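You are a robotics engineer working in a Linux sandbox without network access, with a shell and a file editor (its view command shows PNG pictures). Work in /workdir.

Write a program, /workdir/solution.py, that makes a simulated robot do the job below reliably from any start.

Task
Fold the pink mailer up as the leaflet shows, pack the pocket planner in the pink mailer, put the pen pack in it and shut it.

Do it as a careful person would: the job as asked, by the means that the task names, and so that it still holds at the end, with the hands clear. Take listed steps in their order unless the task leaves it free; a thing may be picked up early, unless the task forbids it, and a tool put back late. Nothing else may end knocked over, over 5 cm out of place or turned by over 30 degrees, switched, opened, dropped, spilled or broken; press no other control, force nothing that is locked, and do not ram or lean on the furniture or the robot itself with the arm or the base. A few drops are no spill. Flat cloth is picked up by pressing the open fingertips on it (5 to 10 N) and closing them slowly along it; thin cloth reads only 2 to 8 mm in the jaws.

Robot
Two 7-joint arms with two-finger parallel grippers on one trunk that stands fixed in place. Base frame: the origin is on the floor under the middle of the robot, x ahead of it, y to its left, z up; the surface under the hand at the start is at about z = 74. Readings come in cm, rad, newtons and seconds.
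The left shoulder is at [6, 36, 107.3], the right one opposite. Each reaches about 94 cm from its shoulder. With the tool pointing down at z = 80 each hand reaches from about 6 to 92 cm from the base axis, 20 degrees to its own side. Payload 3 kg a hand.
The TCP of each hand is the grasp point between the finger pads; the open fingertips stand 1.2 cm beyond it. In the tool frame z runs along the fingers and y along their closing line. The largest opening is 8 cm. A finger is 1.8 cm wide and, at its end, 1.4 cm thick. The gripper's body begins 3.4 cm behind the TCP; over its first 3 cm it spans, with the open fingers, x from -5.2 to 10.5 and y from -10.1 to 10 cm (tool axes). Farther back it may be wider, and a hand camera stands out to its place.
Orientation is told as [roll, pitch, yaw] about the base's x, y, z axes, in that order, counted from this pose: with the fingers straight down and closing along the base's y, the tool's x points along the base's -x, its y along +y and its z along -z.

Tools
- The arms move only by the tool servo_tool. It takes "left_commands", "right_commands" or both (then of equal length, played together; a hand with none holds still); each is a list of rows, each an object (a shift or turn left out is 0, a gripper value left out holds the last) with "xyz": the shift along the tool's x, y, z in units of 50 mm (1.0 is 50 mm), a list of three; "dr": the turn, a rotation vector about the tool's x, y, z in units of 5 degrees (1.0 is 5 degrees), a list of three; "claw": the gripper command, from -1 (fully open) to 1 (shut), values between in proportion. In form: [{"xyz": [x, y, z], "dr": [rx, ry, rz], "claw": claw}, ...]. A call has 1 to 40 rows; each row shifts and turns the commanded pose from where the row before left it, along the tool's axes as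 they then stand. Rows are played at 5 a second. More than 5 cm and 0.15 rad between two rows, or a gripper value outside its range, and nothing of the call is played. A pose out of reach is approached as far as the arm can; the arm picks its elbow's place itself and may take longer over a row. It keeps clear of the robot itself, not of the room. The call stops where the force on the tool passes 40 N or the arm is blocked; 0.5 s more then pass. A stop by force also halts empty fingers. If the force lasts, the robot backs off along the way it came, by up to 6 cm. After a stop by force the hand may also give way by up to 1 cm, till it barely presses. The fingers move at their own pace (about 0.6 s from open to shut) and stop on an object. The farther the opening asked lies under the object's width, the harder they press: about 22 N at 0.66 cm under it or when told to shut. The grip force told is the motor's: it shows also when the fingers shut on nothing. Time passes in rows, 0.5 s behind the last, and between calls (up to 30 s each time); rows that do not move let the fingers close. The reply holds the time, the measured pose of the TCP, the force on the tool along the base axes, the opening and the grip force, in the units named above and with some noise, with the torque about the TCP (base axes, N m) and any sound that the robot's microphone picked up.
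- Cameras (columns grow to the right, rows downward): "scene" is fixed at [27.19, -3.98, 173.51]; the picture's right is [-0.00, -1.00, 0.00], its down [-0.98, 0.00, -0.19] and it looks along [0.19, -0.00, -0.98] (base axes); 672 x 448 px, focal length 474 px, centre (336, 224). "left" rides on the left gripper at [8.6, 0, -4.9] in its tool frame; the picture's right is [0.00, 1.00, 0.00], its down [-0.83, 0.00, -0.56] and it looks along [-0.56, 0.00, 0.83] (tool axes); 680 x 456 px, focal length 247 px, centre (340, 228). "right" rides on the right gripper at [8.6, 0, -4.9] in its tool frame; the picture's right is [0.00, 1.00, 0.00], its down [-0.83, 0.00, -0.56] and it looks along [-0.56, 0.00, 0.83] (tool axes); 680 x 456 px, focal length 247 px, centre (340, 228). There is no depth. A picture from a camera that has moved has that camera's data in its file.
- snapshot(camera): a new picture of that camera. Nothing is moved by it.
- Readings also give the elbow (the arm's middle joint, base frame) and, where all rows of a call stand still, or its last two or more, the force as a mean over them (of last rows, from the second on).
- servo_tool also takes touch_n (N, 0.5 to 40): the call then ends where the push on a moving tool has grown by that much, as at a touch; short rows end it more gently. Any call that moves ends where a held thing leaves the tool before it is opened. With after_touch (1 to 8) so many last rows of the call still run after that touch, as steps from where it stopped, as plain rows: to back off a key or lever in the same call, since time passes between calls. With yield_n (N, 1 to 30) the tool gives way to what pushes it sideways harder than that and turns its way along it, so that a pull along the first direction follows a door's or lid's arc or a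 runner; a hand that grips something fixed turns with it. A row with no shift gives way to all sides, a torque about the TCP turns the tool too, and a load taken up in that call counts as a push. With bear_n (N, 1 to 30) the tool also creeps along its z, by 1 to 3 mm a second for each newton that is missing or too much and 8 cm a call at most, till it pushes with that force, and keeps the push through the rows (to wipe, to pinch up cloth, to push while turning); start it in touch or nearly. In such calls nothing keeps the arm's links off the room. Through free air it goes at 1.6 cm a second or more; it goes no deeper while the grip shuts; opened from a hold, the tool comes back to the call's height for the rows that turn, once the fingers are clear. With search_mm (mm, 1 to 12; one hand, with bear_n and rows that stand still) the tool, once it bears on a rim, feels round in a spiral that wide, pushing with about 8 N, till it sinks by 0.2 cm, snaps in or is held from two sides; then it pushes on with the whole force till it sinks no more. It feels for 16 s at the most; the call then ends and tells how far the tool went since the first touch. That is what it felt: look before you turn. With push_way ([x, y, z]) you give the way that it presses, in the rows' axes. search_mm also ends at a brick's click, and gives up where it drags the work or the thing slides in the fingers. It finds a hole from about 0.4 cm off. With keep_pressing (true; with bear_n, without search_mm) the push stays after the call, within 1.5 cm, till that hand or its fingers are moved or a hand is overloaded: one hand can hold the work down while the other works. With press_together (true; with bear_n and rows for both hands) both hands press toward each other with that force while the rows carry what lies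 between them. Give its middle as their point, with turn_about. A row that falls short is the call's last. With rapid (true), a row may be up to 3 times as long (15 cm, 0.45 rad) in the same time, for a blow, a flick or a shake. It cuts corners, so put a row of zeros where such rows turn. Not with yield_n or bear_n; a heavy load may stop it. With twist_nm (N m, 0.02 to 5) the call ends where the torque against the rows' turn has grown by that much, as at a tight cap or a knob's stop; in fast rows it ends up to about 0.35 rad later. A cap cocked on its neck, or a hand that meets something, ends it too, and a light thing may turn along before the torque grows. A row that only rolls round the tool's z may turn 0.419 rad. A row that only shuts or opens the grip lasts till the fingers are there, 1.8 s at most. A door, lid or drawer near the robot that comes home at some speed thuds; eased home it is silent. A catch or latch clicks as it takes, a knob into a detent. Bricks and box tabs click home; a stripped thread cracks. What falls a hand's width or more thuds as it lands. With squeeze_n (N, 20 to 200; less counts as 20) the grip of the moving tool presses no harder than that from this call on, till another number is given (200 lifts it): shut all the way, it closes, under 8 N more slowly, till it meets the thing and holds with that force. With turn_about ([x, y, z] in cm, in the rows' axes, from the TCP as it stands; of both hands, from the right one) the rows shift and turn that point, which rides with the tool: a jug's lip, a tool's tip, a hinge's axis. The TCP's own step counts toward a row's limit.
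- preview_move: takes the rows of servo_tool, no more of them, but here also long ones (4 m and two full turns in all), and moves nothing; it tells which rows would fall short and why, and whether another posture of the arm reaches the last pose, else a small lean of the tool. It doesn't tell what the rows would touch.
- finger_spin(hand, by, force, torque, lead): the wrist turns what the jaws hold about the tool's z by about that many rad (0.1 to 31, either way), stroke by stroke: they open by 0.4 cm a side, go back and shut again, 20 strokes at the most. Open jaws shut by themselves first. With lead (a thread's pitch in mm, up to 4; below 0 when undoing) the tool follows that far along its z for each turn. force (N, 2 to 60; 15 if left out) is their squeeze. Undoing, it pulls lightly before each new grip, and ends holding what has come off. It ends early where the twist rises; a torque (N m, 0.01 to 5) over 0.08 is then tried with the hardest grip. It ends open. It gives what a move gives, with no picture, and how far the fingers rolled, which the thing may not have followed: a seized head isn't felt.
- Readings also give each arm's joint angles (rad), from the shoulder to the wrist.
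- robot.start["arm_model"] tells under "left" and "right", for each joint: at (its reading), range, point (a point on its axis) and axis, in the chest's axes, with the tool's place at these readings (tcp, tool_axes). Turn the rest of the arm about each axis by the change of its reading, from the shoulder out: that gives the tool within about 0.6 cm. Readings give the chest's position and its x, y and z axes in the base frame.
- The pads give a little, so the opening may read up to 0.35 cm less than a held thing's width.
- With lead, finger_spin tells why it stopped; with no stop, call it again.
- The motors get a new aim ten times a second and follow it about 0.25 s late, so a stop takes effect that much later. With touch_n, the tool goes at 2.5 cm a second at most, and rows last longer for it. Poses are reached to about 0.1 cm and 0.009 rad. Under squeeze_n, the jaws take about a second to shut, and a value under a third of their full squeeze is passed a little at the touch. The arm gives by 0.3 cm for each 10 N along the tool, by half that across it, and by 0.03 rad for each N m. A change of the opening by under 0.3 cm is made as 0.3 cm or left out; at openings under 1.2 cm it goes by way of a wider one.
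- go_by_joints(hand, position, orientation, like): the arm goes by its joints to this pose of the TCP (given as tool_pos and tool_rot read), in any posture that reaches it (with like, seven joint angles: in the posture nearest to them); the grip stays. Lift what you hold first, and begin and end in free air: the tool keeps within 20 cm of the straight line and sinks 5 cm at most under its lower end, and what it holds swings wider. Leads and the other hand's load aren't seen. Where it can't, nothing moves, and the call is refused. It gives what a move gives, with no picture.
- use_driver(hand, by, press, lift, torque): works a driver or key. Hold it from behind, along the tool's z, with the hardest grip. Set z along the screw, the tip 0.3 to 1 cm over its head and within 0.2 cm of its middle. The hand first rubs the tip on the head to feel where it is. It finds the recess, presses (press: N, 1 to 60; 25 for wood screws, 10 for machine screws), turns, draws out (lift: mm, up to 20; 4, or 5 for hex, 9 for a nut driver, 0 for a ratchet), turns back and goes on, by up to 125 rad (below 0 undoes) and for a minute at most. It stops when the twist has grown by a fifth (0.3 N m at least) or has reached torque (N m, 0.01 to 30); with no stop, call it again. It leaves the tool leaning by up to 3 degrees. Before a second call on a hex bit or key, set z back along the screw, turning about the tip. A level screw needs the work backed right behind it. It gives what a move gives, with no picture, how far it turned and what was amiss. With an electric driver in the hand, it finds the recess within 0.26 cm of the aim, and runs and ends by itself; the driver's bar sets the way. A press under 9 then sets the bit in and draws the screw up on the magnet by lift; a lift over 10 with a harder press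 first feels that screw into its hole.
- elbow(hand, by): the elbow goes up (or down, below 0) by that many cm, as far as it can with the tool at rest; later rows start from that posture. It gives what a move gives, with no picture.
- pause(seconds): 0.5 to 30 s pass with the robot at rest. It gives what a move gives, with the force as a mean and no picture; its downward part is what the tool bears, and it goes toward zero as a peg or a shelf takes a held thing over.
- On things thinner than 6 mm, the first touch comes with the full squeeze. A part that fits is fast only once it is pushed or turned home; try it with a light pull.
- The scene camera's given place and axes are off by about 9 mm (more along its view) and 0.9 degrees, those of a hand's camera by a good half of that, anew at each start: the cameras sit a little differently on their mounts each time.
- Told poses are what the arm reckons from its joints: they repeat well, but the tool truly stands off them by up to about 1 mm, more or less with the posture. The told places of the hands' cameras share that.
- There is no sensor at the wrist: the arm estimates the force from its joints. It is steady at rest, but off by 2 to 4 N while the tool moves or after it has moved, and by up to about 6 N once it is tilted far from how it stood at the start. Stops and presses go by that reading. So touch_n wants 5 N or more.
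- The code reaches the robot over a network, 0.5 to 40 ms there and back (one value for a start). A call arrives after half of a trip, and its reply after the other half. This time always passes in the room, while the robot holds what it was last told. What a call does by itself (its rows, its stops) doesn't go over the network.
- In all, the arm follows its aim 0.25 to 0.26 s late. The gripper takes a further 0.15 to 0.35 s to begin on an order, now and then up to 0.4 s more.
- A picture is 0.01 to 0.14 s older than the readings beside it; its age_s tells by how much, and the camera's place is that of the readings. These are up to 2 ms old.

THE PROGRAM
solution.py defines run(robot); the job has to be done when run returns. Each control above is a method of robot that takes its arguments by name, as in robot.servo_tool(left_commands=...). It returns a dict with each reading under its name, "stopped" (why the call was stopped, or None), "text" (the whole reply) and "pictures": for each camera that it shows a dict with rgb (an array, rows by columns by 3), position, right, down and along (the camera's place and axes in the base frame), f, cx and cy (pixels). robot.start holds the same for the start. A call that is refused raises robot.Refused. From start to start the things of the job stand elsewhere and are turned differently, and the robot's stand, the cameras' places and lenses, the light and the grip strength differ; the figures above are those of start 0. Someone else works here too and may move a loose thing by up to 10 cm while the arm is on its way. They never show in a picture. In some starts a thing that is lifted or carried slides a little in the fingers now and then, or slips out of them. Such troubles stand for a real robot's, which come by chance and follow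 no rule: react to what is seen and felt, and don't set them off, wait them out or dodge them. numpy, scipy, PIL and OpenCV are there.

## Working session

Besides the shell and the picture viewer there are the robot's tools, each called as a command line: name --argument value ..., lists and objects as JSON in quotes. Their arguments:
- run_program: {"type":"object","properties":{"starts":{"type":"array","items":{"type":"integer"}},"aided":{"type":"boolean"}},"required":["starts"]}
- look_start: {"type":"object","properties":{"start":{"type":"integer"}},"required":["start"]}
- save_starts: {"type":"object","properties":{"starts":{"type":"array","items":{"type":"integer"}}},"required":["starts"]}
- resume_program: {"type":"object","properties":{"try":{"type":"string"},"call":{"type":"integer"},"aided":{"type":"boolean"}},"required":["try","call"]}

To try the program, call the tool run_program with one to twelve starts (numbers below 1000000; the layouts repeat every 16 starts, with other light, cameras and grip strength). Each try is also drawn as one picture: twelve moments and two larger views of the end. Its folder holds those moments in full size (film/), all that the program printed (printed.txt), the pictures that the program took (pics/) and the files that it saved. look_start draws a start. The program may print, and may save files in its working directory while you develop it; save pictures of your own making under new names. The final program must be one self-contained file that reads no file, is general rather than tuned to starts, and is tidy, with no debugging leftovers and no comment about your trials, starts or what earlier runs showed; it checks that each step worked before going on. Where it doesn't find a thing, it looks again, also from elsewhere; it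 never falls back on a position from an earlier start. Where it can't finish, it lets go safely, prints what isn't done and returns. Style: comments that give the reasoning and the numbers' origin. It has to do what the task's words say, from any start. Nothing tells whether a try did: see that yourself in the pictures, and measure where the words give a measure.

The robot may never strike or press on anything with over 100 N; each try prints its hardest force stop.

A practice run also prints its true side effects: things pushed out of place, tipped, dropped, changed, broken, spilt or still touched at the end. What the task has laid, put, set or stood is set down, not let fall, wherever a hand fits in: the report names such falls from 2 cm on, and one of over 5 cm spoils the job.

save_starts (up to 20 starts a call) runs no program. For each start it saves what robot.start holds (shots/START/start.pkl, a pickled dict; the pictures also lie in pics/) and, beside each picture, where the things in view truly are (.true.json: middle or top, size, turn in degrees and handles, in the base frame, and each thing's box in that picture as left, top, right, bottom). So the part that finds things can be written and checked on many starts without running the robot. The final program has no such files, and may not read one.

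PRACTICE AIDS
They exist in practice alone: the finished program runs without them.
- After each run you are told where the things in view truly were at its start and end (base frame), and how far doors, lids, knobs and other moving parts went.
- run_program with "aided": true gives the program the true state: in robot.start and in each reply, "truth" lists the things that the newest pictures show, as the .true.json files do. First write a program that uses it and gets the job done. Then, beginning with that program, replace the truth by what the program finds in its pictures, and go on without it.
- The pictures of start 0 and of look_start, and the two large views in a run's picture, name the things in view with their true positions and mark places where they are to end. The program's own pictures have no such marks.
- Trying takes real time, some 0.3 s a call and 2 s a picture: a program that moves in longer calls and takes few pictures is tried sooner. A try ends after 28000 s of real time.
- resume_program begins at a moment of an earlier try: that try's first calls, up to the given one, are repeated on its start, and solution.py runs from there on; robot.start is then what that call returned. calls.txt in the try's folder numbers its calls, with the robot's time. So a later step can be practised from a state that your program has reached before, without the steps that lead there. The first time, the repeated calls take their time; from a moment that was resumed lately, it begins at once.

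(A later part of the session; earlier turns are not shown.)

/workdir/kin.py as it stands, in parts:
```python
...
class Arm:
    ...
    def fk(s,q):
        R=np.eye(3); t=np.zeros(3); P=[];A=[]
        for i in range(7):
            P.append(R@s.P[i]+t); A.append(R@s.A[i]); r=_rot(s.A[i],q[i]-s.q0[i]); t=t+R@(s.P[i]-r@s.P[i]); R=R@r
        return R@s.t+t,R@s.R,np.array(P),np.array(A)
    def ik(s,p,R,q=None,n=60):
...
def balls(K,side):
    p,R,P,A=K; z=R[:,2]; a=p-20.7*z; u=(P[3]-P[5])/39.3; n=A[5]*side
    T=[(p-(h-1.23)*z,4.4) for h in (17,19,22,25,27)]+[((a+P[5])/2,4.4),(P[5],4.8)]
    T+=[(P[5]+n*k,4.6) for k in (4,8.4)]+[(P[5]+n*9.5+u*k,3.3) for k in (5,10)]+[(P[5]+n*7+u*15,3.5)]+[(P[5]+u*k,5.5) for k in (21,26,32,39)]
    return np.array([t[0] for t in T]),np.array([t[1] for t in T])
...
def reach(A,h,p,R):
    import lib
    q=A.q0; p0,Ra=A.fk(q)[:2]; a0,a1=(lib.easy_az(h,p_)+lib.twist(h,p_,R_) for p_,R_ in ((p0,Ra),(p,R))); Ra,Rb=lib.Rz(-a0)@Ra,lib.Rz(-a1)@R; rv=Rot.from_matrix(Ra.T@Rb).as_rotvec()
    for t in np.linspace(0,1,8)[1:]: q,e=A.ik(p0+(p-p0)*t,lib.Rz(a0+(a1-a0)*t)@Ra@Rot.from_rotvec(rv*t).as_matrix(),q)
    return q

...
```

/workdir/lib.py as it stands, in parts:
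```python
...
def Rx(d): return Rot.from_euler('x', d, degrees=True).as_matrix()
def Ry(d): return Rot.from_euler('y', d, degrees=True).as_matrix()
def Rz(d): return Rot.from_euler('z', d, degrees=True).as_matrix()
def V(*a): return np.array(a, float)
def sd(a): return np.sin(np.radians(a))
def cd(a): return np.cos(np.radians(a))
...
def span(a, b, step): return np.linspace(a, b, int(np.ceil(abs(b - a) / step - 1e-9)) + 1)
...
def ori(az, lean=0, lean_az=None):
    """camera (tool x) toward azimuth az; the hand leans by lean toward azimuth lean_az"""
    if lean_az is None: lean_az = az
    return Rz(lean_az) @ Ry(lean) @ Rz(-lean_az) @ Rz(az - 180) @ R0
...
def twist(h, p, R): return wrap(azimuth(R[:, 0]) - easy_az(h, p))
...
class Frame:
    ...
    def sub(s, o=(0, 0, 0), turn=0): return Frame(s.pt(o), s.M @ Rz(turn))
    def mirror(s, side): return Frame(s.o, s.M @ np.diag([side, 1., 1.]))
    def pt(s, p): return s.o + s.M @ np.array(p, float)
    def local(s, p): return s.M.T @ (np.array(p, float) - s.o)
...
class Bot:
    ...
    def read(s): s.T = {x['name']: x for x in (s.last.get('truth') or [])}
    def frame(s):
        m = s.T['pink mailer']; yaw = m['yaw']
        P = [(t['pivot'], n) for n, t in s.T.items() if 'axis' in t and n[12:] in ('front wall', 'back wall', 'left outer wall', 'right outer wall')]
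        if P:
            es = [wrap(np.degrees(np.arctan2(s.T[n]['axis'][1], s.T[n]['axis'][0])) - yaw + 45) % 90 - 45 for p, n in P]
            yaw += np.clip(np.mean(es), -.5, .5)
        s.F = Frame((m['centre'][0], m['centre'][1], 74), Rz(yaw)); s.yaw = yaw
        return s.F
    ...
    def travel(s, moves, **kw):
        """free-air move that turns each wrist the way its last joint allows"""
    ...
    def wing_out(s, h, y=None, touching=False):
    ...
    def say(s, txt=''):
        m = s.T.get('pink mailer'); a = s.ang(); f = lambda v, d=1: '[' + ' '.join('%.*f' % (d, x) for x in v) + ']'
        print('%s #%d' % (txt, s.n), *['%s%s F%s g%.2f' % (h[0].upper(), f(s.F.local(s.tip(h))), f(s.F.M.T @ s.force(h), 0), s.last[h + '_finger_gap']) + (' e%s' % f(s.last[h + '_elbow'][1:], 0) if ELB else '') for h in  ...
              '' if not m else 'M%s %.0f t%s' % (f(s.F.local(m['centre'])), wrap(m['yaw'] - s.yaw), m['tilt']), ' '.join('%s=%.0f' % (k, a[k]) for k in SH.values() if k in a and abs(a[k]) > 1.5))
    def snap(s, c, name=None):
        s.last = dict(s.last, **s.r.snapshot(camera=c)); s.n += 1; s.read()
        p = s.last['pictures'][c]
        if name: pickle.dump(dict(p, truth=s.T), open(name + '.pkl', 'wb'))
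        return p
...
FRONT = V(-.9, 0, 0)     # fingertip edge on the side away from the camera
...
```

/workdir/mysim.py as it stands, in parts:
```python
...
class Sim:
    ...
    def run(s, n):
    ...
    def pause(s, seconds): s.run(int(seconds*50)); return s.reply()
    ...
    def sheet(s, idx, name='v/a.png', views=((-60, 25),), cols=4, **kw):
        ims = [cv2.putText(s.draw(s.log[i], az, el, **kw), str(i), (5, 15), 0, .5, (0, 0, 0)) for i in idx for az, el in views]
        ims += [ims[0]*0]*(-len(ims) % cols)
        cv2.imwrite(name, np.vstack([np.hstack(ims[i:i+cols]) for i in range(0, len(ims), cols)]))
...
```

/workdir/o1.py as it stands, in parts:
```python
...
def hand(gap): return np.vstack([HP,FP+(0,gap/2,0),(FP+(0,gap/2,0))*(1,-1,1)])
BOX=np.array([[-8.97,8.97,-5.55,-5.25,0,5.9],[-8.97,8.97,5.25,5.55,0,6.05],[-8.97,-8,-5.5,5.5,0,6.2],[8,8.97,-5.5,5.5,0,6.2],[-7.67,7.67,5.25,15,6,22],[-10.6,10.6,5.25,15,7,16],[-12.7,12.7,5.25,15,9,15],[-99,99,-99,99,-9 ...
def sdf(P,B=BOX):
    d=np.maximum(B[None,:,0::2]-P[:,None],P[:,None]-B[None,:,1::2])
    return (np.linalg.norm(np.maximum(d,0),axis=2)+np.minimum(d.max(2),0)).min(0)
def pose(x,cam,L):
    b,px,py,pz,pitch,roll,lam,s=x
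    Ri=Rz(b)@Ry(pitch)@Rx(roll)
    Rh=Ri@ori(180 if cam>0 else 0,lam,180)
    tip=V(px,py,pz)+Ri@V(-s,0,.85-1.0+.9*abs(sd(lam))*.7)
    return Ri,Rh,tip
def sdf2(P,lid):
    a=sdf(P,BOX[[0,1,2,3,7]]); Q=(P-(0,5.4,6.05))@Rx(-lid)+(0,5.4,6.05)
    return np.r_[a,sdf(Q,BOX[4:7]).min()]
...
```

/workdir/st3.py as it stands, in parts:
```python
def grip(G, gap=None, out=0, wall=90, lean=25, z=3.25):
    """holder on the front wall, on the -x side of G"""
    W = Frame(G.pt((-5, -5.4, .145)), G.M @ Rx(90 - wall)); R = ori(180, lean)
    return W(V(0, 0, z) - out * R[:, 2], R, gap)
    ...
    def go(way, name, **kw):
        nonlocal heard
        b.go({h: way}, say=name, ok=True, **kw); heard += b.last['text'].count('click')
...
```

```bash
cd /workdir; cat > g6.py <<'E'
import kin,sys
for f in ('lib',): exec(open(f+'.py').read())
for X in (48,55,63):
  for h,s in (('right',-1),('left',1)):
    A=kin.Arm(h); G=Frame((X,15,74),Rz(97)).mirror(s)
    for cam in (0,180):
      for lean in (60,75,88):
        out=[]
        for p in ((15,11,12.4),(4,5,12.4),(4,4,19)):
            t,R,_=G(p,ori(cam,lean,0))
            q=kin.reach(A,h,t,R); q,e=A.ik(t,R,q); K=A.fk(q); c,r=kin.balls(K,-s)
            m=np.minimum(q-A.lim[:,0],A.lim[:,1]-q)
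            out.append('e%.2f j%d:%.2f tab%.0f el%.0f q6=%.1f q7=%.1f'%(e,m.argmin()+1,m.min(),(c[:,2]-r).min()-74,K[2][3][1],q[5],q[6]))
        print(X,h,cam,lean,' | '.join(out))
E
python g6.py
```

```text
48 right 0 60 e0.00 j4:0.46 tab16 el-19 q6=1.3 q7=-2.6 | e0.00 j4:0.81 tab17 el-21 q6=0.9 q7=-2.5 | e0.00 j4:0.80 tab23 el-24 q6=0.9 q7=-2.4
48 right 0 75 e0.00 j2:0.27 tab12 el-59 q6=0.0 q7=-1.9 | e0.00 j5:0.77 tab12 el-16 q6=1.4 q7=-2.6 | e0.00 j4:0.76 tab19 el-19 q6=1.3 q7=-2.5
48 right 0 88 e0.00 j2:0.00 tab9 el-61 q6=0.2 q7=-2.0 | e0.00 j2:0.01 tab9 el-50 q6=0.1 q7=-2.4 | e0.00 j2:0.00 tab15 el-51 q6=0.0 q7=-1.9
48 right 180 60 e0.00 j5:0.00 tab9 el-50 q6=-0.3 q7=-1.9 | e0.00 j5:0.01 tab10 el-39 q6=-0.3 q7=-1.8 | e0.00 j5:0.01 tab18 el-38 q6=-0.4 q7=-1.6
48 right 180 75 e0.00 j5:0.14 tab2 el-53 q6=-0.4 q7=-2.3 | e0.00 j5:0.01 tab2 el-43 q6=-0.4 q7=-2.1 | e0.00 j5:0.00 tab10 el-43 q6=-0.4 q7=-1.9
48 right 180 88 e0.00 j2:0.00 tab9 el-5 q6=2.4 q7=1.4 | e0.06 j2:0.00 tab-1 el-43 q6=-0.5 q7=-2.2 | e0.00 j2:0.03 tab3 el-44 q6=-0.5 q7=-2.1
48 left 0 60 e0.00 j4:0.07 tab16 el57 q6=0.6 q7=-2.5 | e0.00 j4:0.32 tab16 el32 q6=1.1 q7=-2.7 | e0.00 j4:0.23 tab23 el57 q6=0.4 q7=-2.2
48 left 0 75 e0.00 j4:0.14 tab12 el62 q6=0.7 q7=-2.5 | e0.00 j4:0.23 tab12 el68 q6=0.2 q7=-1.8 | e0.00 j4:0.19 tab19 el68 q6=0.3 q7=-1.8
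48 left 0 88 e0.00 j2:0.01 tab9 el61 q6=1.0 q7=-1.7 | e0.00 j2:0.00 tab9 el67 q6=0.5 q7=-1.7 | e0.00 j2:0.00 tab15 el67 q6=0.5 q7=-1.5
48 left 180 60 e0.00 j4:0.14 tab17 el38 q6=1.1 q7=0.3 | e0.00 j4:0.32 tab17 el35 q6=1.0 q7=0.4 | e0.00 j4:0.30 tab23 el36 q6=1.0 q7=0.6
48 left 180 75 e0.00 j4:0.23 tab12 el40 q6=1.4 q7=0.1 | e0.00 j4:0.36 tab12 el36 q6=1.3 q7=0.2 | e0.00 j4:0.32 tab19 el36 q6=1.3 q7=0.4
48 left 180 88 e0.00 j4:0.33 tab9 el42 q6=1.7 q7=0.0 | e0.00 j4:0.43 tab9 el38 q6=1.5 q7=0.1 | e0.00 j4:0.37 tab15 el37 q6=1.6 q7=0.3
55 right 0 60 e0.00 j4:0.66 tab17 el-24 q6=1.1 q7=-2.6 | e0.00 j4:1.00 tab17 el-23 q6=0.8 q7=-2.5 | e0.00 j4:0.99 tab23 el-24 q6=0.9 q7=-2.3
55 right 0 75 e0.00 j4:0.67 tab12 el-18 q6=1.6 q7=-2.7 | e0.00 j5:0.96 tab12 el-20 q6=1.2 q7=-2.6 | e0.00 j4:0.97 tab19 el-22 q6=1.2 q7=-2.5
55 right 0 88 e0.00 j2:0.05 tab9 el-60 q6=0.3 q7=-2.1 | e0.00 j5:0.75 tab9 el-16 q6=1.6 q7=-2.6 | e0.00 j5:0.79 tab15 el-18 q6=1.6 q7=-2.5
55 right 180 60 e0.00 j5:0.01 tab9 el-47 q6=-0.5 q7=-1.9 | e0.00 j5:0.00 tab10 el-35 q6=-0.5 q7=-1.7 | e0.01 j5:0.00 tab18 el-35 q6=-0.6 q7=-1.6
55 right 180 75 e0.00 j5:0.00 tab2 el-50 q6=-0.5 q7=-2.1 | e0.00 j5:0.00 tab3 el-38 q6=-0.6 q7=-2.0 | e0.00 j5:0.00 tab10 el-39 q6=-0.6 q7=-1.8
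55 right 180 88 e0.04 j5:0.00 tab-3 el-51 q6=-0.6 q7=-2.2 | e0.06 j2:0.00 tab-1 el-40 q6=-0.6 q7=-2.1 | e0.03 j5:0.00 tab4 el-40 q6=-0.6 q7=-2.0
55 left 0 60 e0.00 j4:0.28 tab17 el55 q6=0.6 q7=-2.5 | e0.00 j4:0.53 tab17 el32 q6=1.1 q7=-2.7 | e0.00 j4:0.51 tab23 el34 q6=1.1 q7=-2.5
55 left 0 75 e0.00 j4:0.29 tab12 el68 q6=0.6 q7=-2.0 | e0.00 j4:0.56 tab12 el31 q6=1.5 q7=-2.8 | e0.00 j4:0.53 tab19 el31 q6=1.5 q7=-2.7
55 left 0 88 e0.00 j2:0.09 tab9 el67 q6=0.8 q7=-1.8 | e0.00 j4:0.61 tab9 el28 q6=1.8 q7=-2.9 | e0.00 j2:0.29 tab15 el67 q6=0.4 q7=-2.1
55 left 180 60 e0.00 j4:0.34 tab17 el38 q6=1.1 q7=0.4 | e0.00 j4:0.53 tab17 el35 q6=1.0 q7=0.5 | e0.00 j4:0.51 tab23 el35 q6=1.0 q7=0.6
55 left 180 75 e0.00 j4:0.41 tab12 el40 q6=1.4 q7=0.2 | e0.00 j4:0.56 tab12 el37 q6=1.3 q7=0.3 | e0.00 j4:0.53 tab19 el36 q6=1.3 q7=0.5
55 left 180 88 e0.00 j4:0.50 tab9 el42 q6=1.7 q7=0.1 | e0.00 j4:0.62 tab9 el38 q6=1.5 q7=0.2 | e0.00 j4:0.57 tab15 el37 q6=1.5 q7=0.4
63 right 0 60 e0.00 j4:0.90 tab17 el-26 q6=1.0 q7=-2.5 | e0.00 j2:1.05 tab17 el-26 q6=0.8 q7=-2.3 | e0.00 j2:1.16 tab23 el-26 q6=0.8 q7=-2.2
63 right 0 75 e0.00 j4:0.92 tab12 el-24 q6=1.4 q7=-2.6 | e0.00 j2:1.00 tab12 el-24 q6=1.1 q7=-2.5 | e0.00 j2:1.11 tab19 el-24 q6=1.1 q7=-2.4
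63 right 0 88 e0.00 j4:0.95 tab9 el-21 q6=1.7 q7=-2.7 | e0.00 j2:0.90 tab9 el-22 q6=1.4 q7=-2.6 | e0.00 j5:0.98 tab15 el-22 q6=1.4 q7=-2.5
63 right 180 60 e0.00 j4:0.90 tab17 el-32 q6=0.9 q7=0.7 | e0.08 j5:0.00 tab10 el-33 q6=-0.6 q7=-1.7 | e0.11 j5:0.00 tab17 el-34 q6=-0.6 q7=-1.6
63 right 180 75 e0.00 j4:0.92 tab12 el-33 q6=1.1 q7=0.5 | e0.11 j5:0.00 tab4 el-36 q6=-0.6 q7=-1.9 | e0.11 j5:0.00 tab10 el-37 q6=-0.6 q7=-1.8
63 right 180 88 e0.00 j4:0.97 tab9 el-34 q6=1.3 q7=0.4 | e0.14 j2:0.00 tab-0 el-38 q6=-0.6 q7=-2.1 | e0.14 j5:0.00 tab5 el-38 q6=-0.6 q7=-2.0
63 left 0 60 e0.00 j4:0.58 tab17 el34 q6=1.3 q7=-2.7 | e0.00 j4:0.77 tab17 el35 q6=1.0 q7=-2.6 | e0.00 j4:0.77 tab23 el34 q6=1.1 q7=-2.4
63 left 0 75 e0.00 j4:0.64 tab12 el33 q6=1.6 q7=-2.8 | e0.00 j4:0.81 tab12 el36 q6=1.3 q7=-2.7 | e0.00 j4:0.79 tab19 el34 q6=1.4 q7=-2.6
63 left 0 88 e0.00 j4:0.71 tab9 el31 q6=2.0 q7=-2.9 | e0.00 j4:0.86 tab9 el36 q6=1.6 q7=-2.8 | e0.00 j4:0.82 tab15 el33 q6=1.7 q7=-2.7
63 left 180 60 e0.00 j4:0.57 tab17 el38 q6=1.1 q7=0.5 | e0.00 j4:0.77 tab17 el35 q6=1.0 q7=0.6 | e0.00 j4:0.77 tab23 el35 q6=1.0 q7=0.7
63 left 180 75 e0.00 j4:0.64 tab12 el40 q6=1.4 q7=0.3 | e0.00 j4:0.81 tab12 el37 q6=1.3 q7=0.4 | e0.00 j4:0.79 tab19 el37 q6=1.3 q7=0.6
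63 left 180 88 e0.00 j4:0.71 tab9 el42 q6=1.6 q7=0.3 | e0.00 j4:0.86 tab9 el39 q6=1.5 q7=0.4 | e0.00 j4:0.82 tab15 el38 q6=1.5 q7=0.5
```

```bash
cd /workdir; cat > o2.py <<'E'
from o1 import *
L,W=11,4.2
Hc=hand(W+.8); IP=np.array([(a,c,d) for a in np.linspace(-L/2,L/2,30) for c in(-W/2,0,W/2) for d in(-.85,.85)])
def parts(x,cam,lid):
    Ri,Rh,tip=pose(x[:8],cam,L); I=IP@Ri.T+x[1:4]; flat=IP@Rz(x[0]).T+x[1:4]
    PL=np.array([[x[8]-2.8,x[8]+2.8,-5.2,5.2,0,2],[-99,99,-99,99,-9,.29]])
    return sdf2(Hc@Rh.T+tip,lid),sdf(I,BOX[:7]).min(),sdf(I,PL).min(),min(5.25-abs(flat[:,1]).max(),8-abs(flat[:,0]).max())
def solve2(cam,m,lid,fix={}):
    def f(x):
        a,c,d,e=parts(x,cam,lid)
        return x[3]-2.85+30*(max(0,m-a.min())+max(0,m-c)+max(0,.2-d)+max(0,m-e)+max(0,abs(x[8]-x[1])-1.8))+.004*(abs(x[4])+abs(x[5])+abs(x[6]))
    bd=[(-42,42),(-3,3),(-2,2),(3,7),(0,45),(0,40),(-45,22) if cam>0 else (-22,45),(1,4),(-2,2)]
    for k,v in fix.items(): bd[k]=v
    r=differential_evolution(f,bd,maxiter=200,popsize=10,seed=1,tol=1e-3,polish=False)
    a,c,d,e=parts(r.x,cam,lid); print(cam,m,lid,'drop %.2f'%(r.x[3]-2.85),'b,x,y,z,pitch,roll,lam,s,xp',np.round(r.x,1),'clear',np.round(a,1),'%.1f low %.1f flat %.1f'%(c,d,e),flush=True)
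if __name__=='__main__':
    for a in eval(sys.argv[1]): solve2(*a)
E
export OMP_NUM_THREADS=1
python o2.py "[(1,.5,0,{0:(0,42)}),(1,.5,0,{0:(-42,0)}),(1,.5,0,{0:(-1,1)})]" > v/o1.txt &
python o2.py "[(-1,.5,0,{0:(0,42)}),(-1,.5,0,{0:(-42,0)}),(-1,.5,0,{0:(-1,1)})]" > v/o2.txt; wait; cat v/o1.txt v/o2.txt
```

```text
1 0.5 0 drop 2.32 b,x,y,z,pitch,roll,lam,s,xp [ 0.4 -0.1 -0.7  5.2 34.1 34.7  9.7  4.  -1.9] clear [0.5 4.  2.6 5.9 5.1 0.5] 2.3 low 0.2 flat 2.4
1 0.5 0 drop 2.29 b,x,y,z,pitch,roll,lam,s,xp [-25.6   1.3  -0.3   5.1  24.5  35.7  -1.1   3.9  -0.4] clear [0.5 2.9 0.8 5.5 4.2 0.5] 0.9 low 0.2 flat 0.6
1 0.5 0 drop 2.30 b,x,y,z,pitch,roll,lam,s,xp [-0.9  1.1 -0.8  5.2 34.  34.5  8.7  4.  -0.7] clear [0.5 3.9 3.7 4.9 5.1 0.5] 1.3 low 0.2 flat 1.4
-1 0.5 0 drop 2.29 b,x,y,z,pitch,roll,lam,s,xp [ 9.7  1.1 -0.2  5.1 33.  38.2 21.1  4.  -0.7] clear [0.5 4.2 4.2 2.2 5.1 0.5] 1.5 low 0.2 flat 1.1
-1 0.5 0 drop 2.26 b,x,y,z,pitch,roll,lam,s,xp [-11.    0.3  -1.4   5.1  31.2  31.4  10.9   3.9  -1.5] clear [0.5 4.  2.5 2.3 5.1 0.5] 0.8 low 0.2 flat 0.7
-1 0.5 0 drop 2.30 b,x,y,z,pitch,roll,lam,s,xp [ 0.2  1.8 -0.8  5.1 33.3 35.  11.1  4.   0.1] clear [0.5 4.  4.4 0.8 5.1 0.5] 0.6 low 0.2 flat 0.7
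```

```bash
cd /workdir; cat > st4.py <<'E'
def item_frame(b, name):
    t = b.T[name]; return Frame((*t['centre'][:2], 75.2), Rz(t['yaw']))
def pick(b, I, width, s, lean):
    """grip s from the middle, camera looking along the item's long part"""
    R = ori(0, lean, 180); tip = V(-s, 0, -.1)
    I = min((I, I.sub(turn=180)), key=lambda K: abs(twist('right', *K(tip, R)[:2]) - 0))
    b.travel({'right': [I(tip + V(0, 0, 12), R, min(8, width + 2.2))]})
    b.go({'right': [I(tip + V(0, 0, 2), R), I(tip, R)]}, step=2)
    b.go({'right': [I(tip, R, 0)]}, hold=4, say='gripped')
    b.go({'right': [I(tip + V(0, 0, 2), R), I(tip + V(0, 0, 20), R)]}, step=2.5, say='lifted')
    def held(F, c, Ri, gap=None): return F(V(*c) + Ri @ tip, Ri @ R, gap)
    return held
def pack_planner(b, F, I, x=-1):
    held = pick(b, I, 5.6, -1, 0); Ri = Rz(-90)
    b.travel({'right': [held(F, (x - 12, -3, 20), Ri), held(F, (x, -3, 12), Ri)]}); b.wing_out('right')
    b.go({'right': [held(F, (x, -2, 7.6), Ri)]}, say='over')
    b.go({'right': [held(F, (x, .75, 7.4), Ri)]}, step=.5, say='back')
    b.go({'right': [held(F, (x, .7, 3), Ri), held(F, (x, .6, 1.9), Ri)]}, step=.7, say='down')
    b.go({'right': [held(F, (x, .6, 1.9), Ri, 6.6)]}, hold=3, say='open', ok=True)
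    b.go({'right': [held(F, (x, .4, 8), Ri), held(F, (x - 6, -5, 16), Ri)]}, step=2, say='out')
def pack_pens(b, F, I, xp=-1):
    held = pick(b, I, 4.2, 4, 11); G = F.mirror(-1)
    Ri = np.diag([-1., 1, 1]) @ Ry(33) @ Rx(35) @ np.diag([1., -1, 1]) @ Rx(0)
    Ri = Ry(-33) @ Rx(35) @ Rz(180)
    c = V(xp - 1.7, -.8, 5.2); up = Ri @ Ry(-11)[:, 2]
    b.travel({'right': [held(F, c + 14 * up + V(-6, 0, 3), Ri), held(F, c + 8 * up + V(0, 1, 1), Ri)]})
    b.go({'right': [held(F, c + 3 * up + V(0, 0, 1), Ri), held(F, c, Ri)]}, step=1, say='in')
    b.go({'right': [held(F, c, Ri, 5.2)]}, hold=4, say='open', ok=True)
    b.go({'right': [held(F, c + 3 * up + V(0, 0, 1), Ri), held(F, c + 14 * up, Ri)]}, step=2, say='out')
def let_go(b, h, G):
    p, R = b.cmd[h]
    b.go({h: [(p, R, 2.5)]}, hold=1, ok=True)
    b.go({h: [(p - 6 * R[:, 2], R, None), (G.pt((20, -7, 16)), R, None)]}, say='let go')
def take_wall(b, h, G):
    b.travel({h: [grip(G, 3, 16)]}); b.wing_out(h)
    b.go({h: [grip(G, 3)]})
    b.go({h: [grip(G, 0)]}, hold=2, say='holding')
RIDGE = V(0, 5.4, 16.53)
def fold_tuck(b, h, G, top=122, r=3.6):
    def at(T, up=0):
        u, n = V(0, -sd(T), cd(T)), V(0, cd(T), sd(T))
        return G(RIDGE + V(4, 0, up) + r * u + .145 * n + V(0, 0, 0), ori(-90), 0, FRONT * -1)
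    b.travel({h: [at(-25, 8)]}); b.wing_out(h)
    b.go({h: [at(-25)]})
    b.go({h: [at(T) for T in span(-20, top, 7.5)]}, say='tuck')
    b.pause(3)
    b.go({h: [at(T) for T in span(top, 45, 7.5)] + [at(45, 6)]}, say='tuck back')
def side(G, p, gap, pt=(0, 0, 0), lean=65): return G(p, ori(0, lean), gap, pt)
def fold_wing(b, h, G, top=160, r=3.6, z=12.2):
    hinge = V(7.67, 5.4, z)
    def push(W, out=0):
        u, n = V(cd(W), -sd(W), 0), V(sd(W), cd(W), 0)
        edge = 1.4 if W < 90 else 0
        return side(G, hinge + r * u + .145 * n + V(.38 + out, np.interp(W, [80, 100], [1.4, 0]) + 3, 0), 6)
    b.travel({h: [push(-25, 8)]})
    b.go({h: [push(-25)]}, say='behind')
    b.go({h: [push(W) for W in span(-20, 120, 7.5)]}, say='wing 120')
    way = []
    for W in span(120, top, 5):
        d = 2.9; front = 5.4 - d * sd(W) + .145 * cd(W); back = 5.55; x = 7.67 + d * cd(W) + .145 * sd(W) + .38
        way.append(side(G, V(x, (front + back) / 2, z), back - front))
    b.go({h: way[:1]}, hold=2, say='pinch'); b.go({h: way}, hold=2, say='wing', ok=True)
    b.pause(4); b.say()
    b.go({h: [side(G, V(x, 4, z), 6)]}, hold=2, ok=True)
    b.go({h: [side(G, V(9, 3, z), 6), side(G, V(14, 4, z + 2), 6)]}, step=1.5, say='wing back')
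E
cat > e30.py <<'E'
def main(b):
    F = b.F = Frame((55, 15, 74), Rz(97)); b.yaw = 97
    let_go(b, 'left', F)
    b.travel({'right': [(V(58, -26, 100), ori(-90, 25), 8)]}); b.snap('right')
    I, J = item_frame(b, 'pocket planner'), item_frame(b, 'pen pack')
    pack_planner(b, F, I); b.snap('right'); F = b.frame()
    pack_pens(b, F, J, F.local(b.T['pocket planner']['centre'])[0]); b.snap('right'); b.say()
    for n in ('pocket planner', 'pen pack'): print(n, F.local(b.T[n]['centre']), b.T[n]['yaw'] - b.yaw, b.T[n]['tilt'])
E
cat > t9.py <<'E'
import mysim,sys
for f in ('lib','st1','st2','st3','st4',sys.argv[1]): exec(open(f+'.py').read())
F=Frame((55,15,74),Rz(97))
A={'front wall':(90,68),'back wall':(89,70)}
for n in ('left','right'): A.update({n+' front ear':90,n+' back ear':90,n+' outer wall':(90,52),n+' wall top':(89,55),n+' inner wall':(90,55)})
IT={'pocket planner':((54.4,-24.8,74.86),(10,5.6,1.7),-108,.05),'pen pack':((63.6,-28.1,74.86),(11,4.2,1.7),-113,.03)}
if len(sys.argv)>2: IT={'pocket planner':(F.pt((-1,0,1.16)),(10,5.6,1.7),7,.05),'pen pack':(F.pt((-2,0,2.88)),(11,4.2,1.7),97,.03)}
S=mysim.Sim(c=(55,15),yaw=97,ang=A,items=IT,hands={'left':grip(F.mirror(-1),.27),'right':F((-16,0,14),ori(-90),3)})
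run(S)
pickle.dump(S.log,open('v/log.pkl','wb'))
if len(sys.argv)>3: S.sheet(eval(sys.argv[3]),views=((-40,25),))
E
sed -i 's/Frame((\*t\[.centre.\]\[:2\], 75.2)/Frame(t["centre"]/' st4.py; python t9.py e30 2>&1 | cut -c1-220
```

```text
let go #2 L[19.5 -7.0 14.9] F[0 -0 0] g2.50 R[-16.0 0.0 14.0] F[-0 0 0] g3.00 M[2.1 0.1 0.1] 7 t0 F=68 B=67 L=-2 lf=90 rf=90 lb=90 rb=90 lO=52 lT=55 lI=55 rO=52 rT=55 rI=55
gripped #8 L[19.5 -7.0 14.9] F[0 -0 0] g2.50 R[-40.5 5.7 0.7] F[0 0 -0] g5.56 M[2.1 0.1 0.1] 7 t0 F=68 B=68 lf=90 rf=90 lb=90 rb=90 lO=52 lT=55 lI=55 rO=52 rT=55 rI=55
lifted #9 L[19.5 -7.0 14.9] F[0 -0 0] g2.50 R[-40.5 5.7 20.7] F[-0 0 -0] g5.56 M[2.1 0.1 0.1] 7 t0 F=68 B=68 lf=90 rf=90 lb=90 rb=90 lO=52 lT=55 lI=55 rO=52 rT=55 rI=55
over #12 L[19.5 -7.0 14.9] F[-0 0 0] g2.50 R[-1.0 -3.0 7.5] F[0 0 -1] g5.56 M[2.1 0.1 0.1] 7 t0 F=68 B=68 lf=90 rf=90 lb=90 rb=90 lO=52 lT=55 lI=55 rO=52 rT=55 rI=55
back #13 L[19.5 -7.0 14.9] F[-0 -0 0] g2.50 R[-1.0 -0.3 7.3] F[0 0 -0] g5.56 M[2.1 0.1 0.1] 7 t0 F=68 B=68 lf=90 rf=90 lb=90 rb=90 lO=52 lT=55 lI=55 rO=52 rT=55 rI=55
  NOTE 14 touch {left inner wall|right body  2.8, right inner wall|right body  2.6}
down #14 L[19.5 -7.0 14.9] F[0 -0 0] g2.50 R[-1.0 -0.4 2.2] F[0 -1 9] g5.55 M[-0.5 -0.0 0.1] 6 t0 F=68 B=63 L=-2 lf=90 rf=90 lb=90 rb=90 lO=52 lT=55 lI=61 rO=52 rT=55 rI=61
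  NOTE 15 touch {right inner wall|right body  2.8, left inner wall|right body  3.0}
open #15 L[19.5 -7.0 14.9] F[-0 -0 0] g2.50 R[-1.0 -0.4 2.2] F[0 -2 9] g6.60 M[-0.5 -0.1 0.1] 6 t0 F=68 B=67 lf=90 rf=90 lb=91 rb=90 lO=52 lT=55 lI=61 rO=52 rT=55 rI=61
  NOTE 16 touch {right inner wall|right body  0}
out #16 L[19.5 -7.0 14.9] F[-0 -0 0] g2.50 R[-7.0 -6.0 15.9] F[-0 -0 0] g6.60 M[-0.5 -0.1 0.1] 6 t0 F=68 B=68 lf=90 rf=90 lb=90 rb=90 lO=52 lT=55 lI=55 rO=52 rT=55 rI=55
gripped #21 L[19.2 -8.9 14.9] F[-0 -0 0] g2.50 R[-40.4 -1.4 1.8] F[3 4 28] g3.10 M[-0.0 0.0 0.1] 0 t0 F=68 B=68 lf=90 rf=90 lb=90 rb=90 lO=52 lT=55 lI=55 rO=52 rT=55 rI=55
lifted #22 L[19.2 -8.9 14.9] F[-0 -0 0] g2.50 R[-40.5 -1.5 20.7] F[0 0 0] g-0.14 M[-0.0 0.0 0.1] 0 t0 F=68 B=68 lf=90 rf=90 lb=90 rb=90 lO=52 lT=55 lI=55 rO=52 rT=55 rI=55
  NOTE 23  WARN {right unreached -2.5, right j4 0.0}
  NOTE 24  WARN {right unreached -1.1, right j4 0.0}
in #24 L[19.2 -8.9 14.9] F[-0 -0 0] g2.50 R[1.3 -0.7 7.3] F[0 0 -0] g-0.14 M[-0.0 0.0 0.1] 0 t0 F=68 B=68 lf=90 rf=90 lb=90 rb=90 lO=52 lT=55 lI=55 rO=52 rT=55 rI=55
  NOTE 25  WARN {right j4 0.1}
open #25 L[19.2 -8.9 14.9] F[-0 -0 0] g2.50 R[1.3 -0.7 7.3] F[0 -0 -0] g5.20 M[-0.0 0.0 0.1] 0 t0 F=68 B=68 lf=90 rf=90 lb=90 rb=90 lO=52 lT=55 lI=55 rO=52 rT=55 rI=55
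  NOTE 26  WARN {right unreached -3.2, right j4 0.0}
out #26 L[19.2 -8.9 14.9] F[0 0 0] g2.50 R[-2.6 -8.6 18.2] F[-0 -0 0] g5.20 M[-0.0 0.0 0.1] 0 t0 F=68 B=68 lf=90 rf=90 lb=90 rb=90 lO=52 lT=55 lI=55 rO=52 rT=55 rI=55
 #27 L[19.2 -8.9 14.9] F[0 0 0] g2.50 R[-2.6 -8.6 18.2] F[-0 -0 0] g5.20 M[-0.0 0.0 0.1] 0 t0 F=68 B=68 lf=90 rf=90 lb=90 rb=90 lO=52 lT=55 lI=55 rO=52 rT=55 rI=55
pocket planner [-0.43  0.07  1.14] -92.45652812065516 0
pen pack [-44.47   0.81   0.85] -225.71451622451718 0
```

```bash
cd /workdir; ls; wc -l lib.py st1.py st2.py st3.py st4.py; cat lib.py
```

```text
e1.py
e10.py
e11.py
e12.py
e13.py
e14.py
e15.py
e16.py
e17.py
e18.py
e19.py
e2.py
e20.py
e21.py
e22.py
e23.py
e24.py
e25.py
e26.py
e27.py
e28.py
e29.py
e3.py
e30.py
e4.py
e5.py
e6.py
e7.py
e8.py
e9.py
fit2.py
fit3.py
fit4.py
fitmeet.py
g1.py
g2.py
g3.py
g4.py
g5.py
g6.py
kin.py
last.sh
lib.py
lib0.py
lib1.py
meet2.pkl
mysim.py
o1.py
o2.py
pics
runs
s1.pkl
s2.pkl
s3.pkl
shots
solution.py
st1.py
st2.py
st3.py
st4.py
start0
t1.py
t2.py
t3.py
t4.py
t5.py
t6.py
t7.py
t8.py
t9.py
v
  150 lib.py
   70 st1.py
   32 st2.py
   82 st3.py
   65 st4.py
  399 total
import numpy as np, cv2, pickle
from scipy.optimize import least_squares
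from scipy.spatial.transform import Rotation as Rot
np.set_printoptions(precision=2, suppress=True, linewidth=200)
R0 = np.diag([-1., 1., -1.])
def Rx(d): return Rot.from_euler('x', d, degrees=True).as_matrix()
def Ry(d): return Rot.from_euler('y', d, degrees=True).as_matrix()
def Rz(d): return Rot.from_euler('z', d, degrees=True).as_matrix()
def V(*a): return np.array(a, float)
def sd(a): return np.sin(np.radians(a))
def cd(a): return np.cos(np.radians(a))
def wrap(a): return (a + 180) % 360 - 180
def span(a, b, step): return np.linspace(a, b, int(np.ceil(abs(b - a) / step - 1e-9)) + 1)
ELB = False
CAM = V(8.6, 0, -4.9)
TIP = 1.23
H = ('left', 'right')
SH = {'front wall': 'F', 'back wall': 'B', 'lid': 'L', 'tuck flap': 'T', 'left front ear': 'lf', 'right front ear': 'rf', 'left back ear': 'lb', 'right back ear': 'rb',
      'left outer wall': 'lO', 'left wall top': 'lT', 'left inner wall': 'lI', 'right outer wall': 'rO', 'right wall top': 'rT', 'right inner wall': 'rI', 'left lid wing': 'lW', 'right lid wing': 'rW'}
def ori(az, lean=0, lean_az=None):
    """camera (tool x) toward azimuth az; the hand leans by lean toward azimuth lean_az"""
    if lean_az is None: lean_az = az
    return Rz(lean_az) @ Ry(lean) @ Rz(-lean_az) @ Rz(az - 180) @ R0
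def azimuth(v): return np.degrees(np.arctan2(v[1], v[0]))
def easy_az(h, p):
    side = 1 if h == 'left' else -1
    return 180 - 50 * side + 1.3 * azimuth(p - V(6, 36 * side, 0))
def twist(h, p, R): return wrap(azimuth(R[:, 0]) - easy_az(h, p))
class Fail(Exception): pass
class Frame:
    def __init__(s, o, M): s.o = np.array(o, float); s.M = M
    def sub(s, o=(0, 0, 0), turn=0): return Frame(s.pt(o), s.M @ Rz(turn))
    def mirror(s, side): return Frame(s.o, s.M @ np.diag([side, 1., 1.]))
    def pt(s, p): return s.o + s.M @ np.array(p, float)
    def local(s, p): return s.M.T @ (np.array(p, float) - s.o)
    def __call__(s, p, R, gap=None, pt=(0, 0, 0)):
        """waypoint that puts the tool point pt (from the tip centre) at p"""
        tcp = s.pt(np.array(p, float) - R @ (np.array(pt, float) + V(0, 0, TIP)))
        return (tcp, s.M @ R @ np.diag([1, np.sign(np.linalg.det(s.M)), 1]), gap)
class Bot:
    def __init__(s, robot):
        s.r = robot; s.last = robot.start; s.model = robot.start.get('arm_model') or pickle.load(open('/workdir/shots/1/start.pkl', 'rb'))['arm_model']; s.cmd = {}; s.n = 0; s.T = {}; s.F = Frame((0, 0, 74), np.eye(3))
        for h in H: s.sync(h)
        s.read()
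    def read(s): s.T = {x['name']: x for x in (s.last.get('truth') or [])}
    def frame(s):
        m = s.T['pink mailer']; yaw = m['yaw']
        P = [(t['pivot'], n) for n, t in s.T.items() if 'axis' in t and n[12:] in ('front wall', 'back wall', 'left outer wall', 'right outer wall')]
        if P:
            es = [wrap(np.degrees(np.arctan2(s.T[n]['axis'][1], s.T[n]['axis'][0])) - yaw + 45) % 90 - 45 for p, n in P]
            yaw += np.clip(np.mean(es), -.5, .5)
        s.F = Frame((m['centre'][0], m['centre'][1], 74), Rz(yaw)); s.yaw = yaw
        return s.F
    def sync(s, h): s.cmd[h] = s.pose(h)
    def pose(s, h): return np.array(s.last[h + '_tool_pos'], float), Rot.from_euler('xyz', s.last[h + '_tool_rot']).as_matrix() @ R0
    def tip(s, h):
        p, R = s.pose(h); return p + TIP * R[:, 2]
    def force(s, h): return np.array(s.last[h + '_wrist_force'])
    def go(s, moves, step=4.0, turn=0.13, say=None, hold=0, ok=False, **kw):
        W = {h: list(w) for h, w in moves.items()}
        K = max(len(w) for w in W.values())
        for h in W: W[h] += [W[h][-1]] * (K - len(W[h]))
        rows = {h: [] for h in W}; ends = {h: [] for h in W}; cur = {h: s.cmd[h] for h in W}
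        for k in range(K):
            rv = {h: Rot.from_matrix(cur[h][1].T @ W[h][k][1]).as_rotvec() for h in W}
            n = max(1, int(np.ceil(max(max(np.linalg.norm(W[h][k][0] - cur[h][0]) / step, np.linalg.norm(rv[h]) / turn) for h in W) - 1e-6)))
            for h in W:
                p, R = cur[h]; d = (W[h][k][0] - p) / n
                for i in range(n):
                    row = {'xyz': list(R.T @ d / 5), 'dr': list(np.degrees(rv[h] / n) / 5)}
                    if W[h][k][2] is not None: row['claw'] = float(1 - W[h][k][2] / 4)
                    rows[h].append(row); R = R @ Rot.from_rotvec(rv[h] / n).as_matrix(); p = p + d
                    ends[h].append((p, R))
                cur[h] = (p, R)
        for h in W:
            rows[h] += [{}] * hold; ends[h] += [ends[h][-1]] * hold
        N = len(rows[h]); notes = []
        for i in range(0, N, 40):
            s.last = s.r.servo_tool(**{h + '_commands': rows[h][i:i + 40] for h in W}, **kw); s.n += 1
            for h in W: s.cmd[h] = ends[h][min(N, i + 40) - 1]
            notes += [l for l in s.last['text'].split('\n') if l and not any(k in l.split(':')[0] for k in ('time_s', 'tool_pos', 'tool_rot', 'wrist_force', 'mean force', 'torque', 'finger_gap', 'grip_force', 'joint angles', 'elbow', 'chest', 'joints allow', 'stops so far', 'stopped in'))]
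            if s.last['stopped']:
                notes.append('STOP ' + s.last['stopped'][:100])
                for h in W: s.sync(h)
                break
            if 'out of reach' in s.last['text']:
                for h in W: s.sync(h)
                break
        if notes: print('  NOTE', s.n, *notes)
        s.read()
        if say is not None: s.say(say)
        if not ok and 'touch_n' not in kw and (s.last['stopped'] or 'out of reach' in s.last['text']): s.say('FAIL'); print([s.last[h + '_joint angles'] for h in H]); raise Fail
        return s.last
    def travel(s, moves, **kw):
        """free-air move that turns each wrist the way its last joint allows"""
        out = {}
        for h, way in moves.items():
            (p0, Ra), (p1, Rb, gap) = s.cmd[h], way[0]
            need = -39 + .7 * ((p0 - 21 * Ra[:, 2])[1] - min((p - 21 * R[:, 2])[1] for p, R, _ in way))
            if h == 'right' and s.last['right_elbow'][1] < need - 1: s.wing_out(h, need)
            a0, a1 = (easy_az(h, p) + twist(h, p, R) for p, R in ((p0, Ra), (p1, Rb)))
            Ra, Rb = Rz(-a0) @ Ra, Rz(-a1) @ Rb; rv = Rot.from_matrix(Ra.T @ Rb).as_rotvec()
            out[h] = [(p0 + (p1 - p0) * t, Rz(a0 + (a1 - a0) * t) @ Ra @ Rot.from_rotvec(rv * t).as_matrix(), gap) for t in (1 / 3, 2 / 3)] + list(way)
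        return s.go(out, **kw)
    def chain(s, h, q):
        m = s.model[h]; R, t = np.array(s.last.get('chest axes', np.eye(3))).T, np.array(s.last.get('chest position', (0, 0, 107.3)))
        for i, (a, p) in enumerate(zip(np.array(m['axis']), np.array(m['point']))):
            if i == 3: elbow = t + R @ p
            r = Rot.from_rotvec(a * (q[i] - m['at'][i])).as_matrix(); t = t + R @ (p - r @ p); R = R @ r
        return t + R @ m['tcp'], R @ np.array(m['tool_axes']).T, elbow
    def wing_out(s, h, y=None, touching=False):
        if y is None: y = {'left': 58, 'right': -38}[h]
        p, R = s.cmd[h]; q = V(*s.last[h + '_joint angles']); e0 = s.last[h + '_elbow']; t0 = s.last['time_s']
        lo, hi = np.array(s.model[h]['range']).T + V(.25, -.25)[:, None]
        def misfit(x):
            t, M, e = s.chain(h, x)
            return np.r_[t - p, 30 * Rot.from_matrix(M @ R.T).as_rotvec(), .05 * (e[1] - y), .05 * (x - q)]
        like = least_squares(misfit, np.clip(q, lo, hi), bounds=(lo, hi), max_nfev=40).x
        if touching: s.last = s.r.elbow(hand=h, by=float(s.chain(h, like)[2][2] - e0[2]))
        else: s.last = s.r.go_by_joints(hand=h, position=list(p), orientation=list(Rot.from_matrix(R @ R0).as_euler('xyz')), like=list(like))
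        s.n += 1; s.read()
        if ELB: print('  elbow', h, V(*e0), '->', V(*s.last[h + '_elbow']), '%.1fs' % (s.last['time_s'] - t0), s.last['stopped'], '%.2f' % np.linalg.norm(s.pose(h)[0] - p))
    def pause(s, t):
        s.last = s.r.pause(seconds=t); s.n += 1; s.read()
        if 'heard' in s.last['text']: print('  NOTE', [l for l in s.last['text'].split('\n') if 'heard' in l])
    def ang(s): return {SH[n[12:]]: t['now'] for n, t in s.T.items() if n[12:] in SH}
    def say(s, txt=''):
        m = s.T.get('pink mailer'); a = s.ang(); f = lambda v, d=1: '[' + ' '.join('%.*f' % (d, x) for x in v) + ']'
        print('%s #%d' % (txt, s.n), *['%s%s F%s g%.2f' % (h[0].upper(), f(s.F.local(s.tip(h))), f(s.F.M.T @ s.force(h), 0), s.last[h + '_finger_gap']) + (' e%s' % f(s.last[h + '_elbow'][1:], 0) if ELB else '') for h in H],
              '' if not m else 'M%s %.0f t%s' % (f(s.F.local(m['centre'])), wrap(m['yaw'] - s.yaw), m['tilt']), ' '.join('%s=%.0f' % (k, a[k]) for k in SH.values() if k in a and abs(a[k]) > 1.5))
    def snap(s, c, name=None):
        s.last = dict(s.last, **s.r.snapshot(camera=c)); s.n += 1; s.read()
        p = s.last['pictures'][c]
        if name: pickle.dump(dict(p, truth=s.T), open(name + '.pkl', 'wb'))
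        return p
    def overview(s, c=None):
        if c is None: c = s.frame().pt((0, 5, 0))
        s.travel({'left': [(V(*c[:2], 74) + V(2, 0, 28), Ry(30) @ R0, 8)], 'right': [(V(45, -30, 105), R0, 8)]})
        s.snap('left'); return s.frame()
BOARD = .29
FRONT = V(-.9, 0, 0)     # fingertip edge on the side away from the camera
def blend(keys, step):
    out = []
    for a, c in zip(keys, keys[1:]):
        a, c = V(*a), V(*c)
        out += [a + (c - a) * t for t in span(0, 1, step / max(step, np.abs(c - a).max()))[1:]]
    return out
def run(robot):
    try: main(Bot(robot))
    except Fail: pass
```

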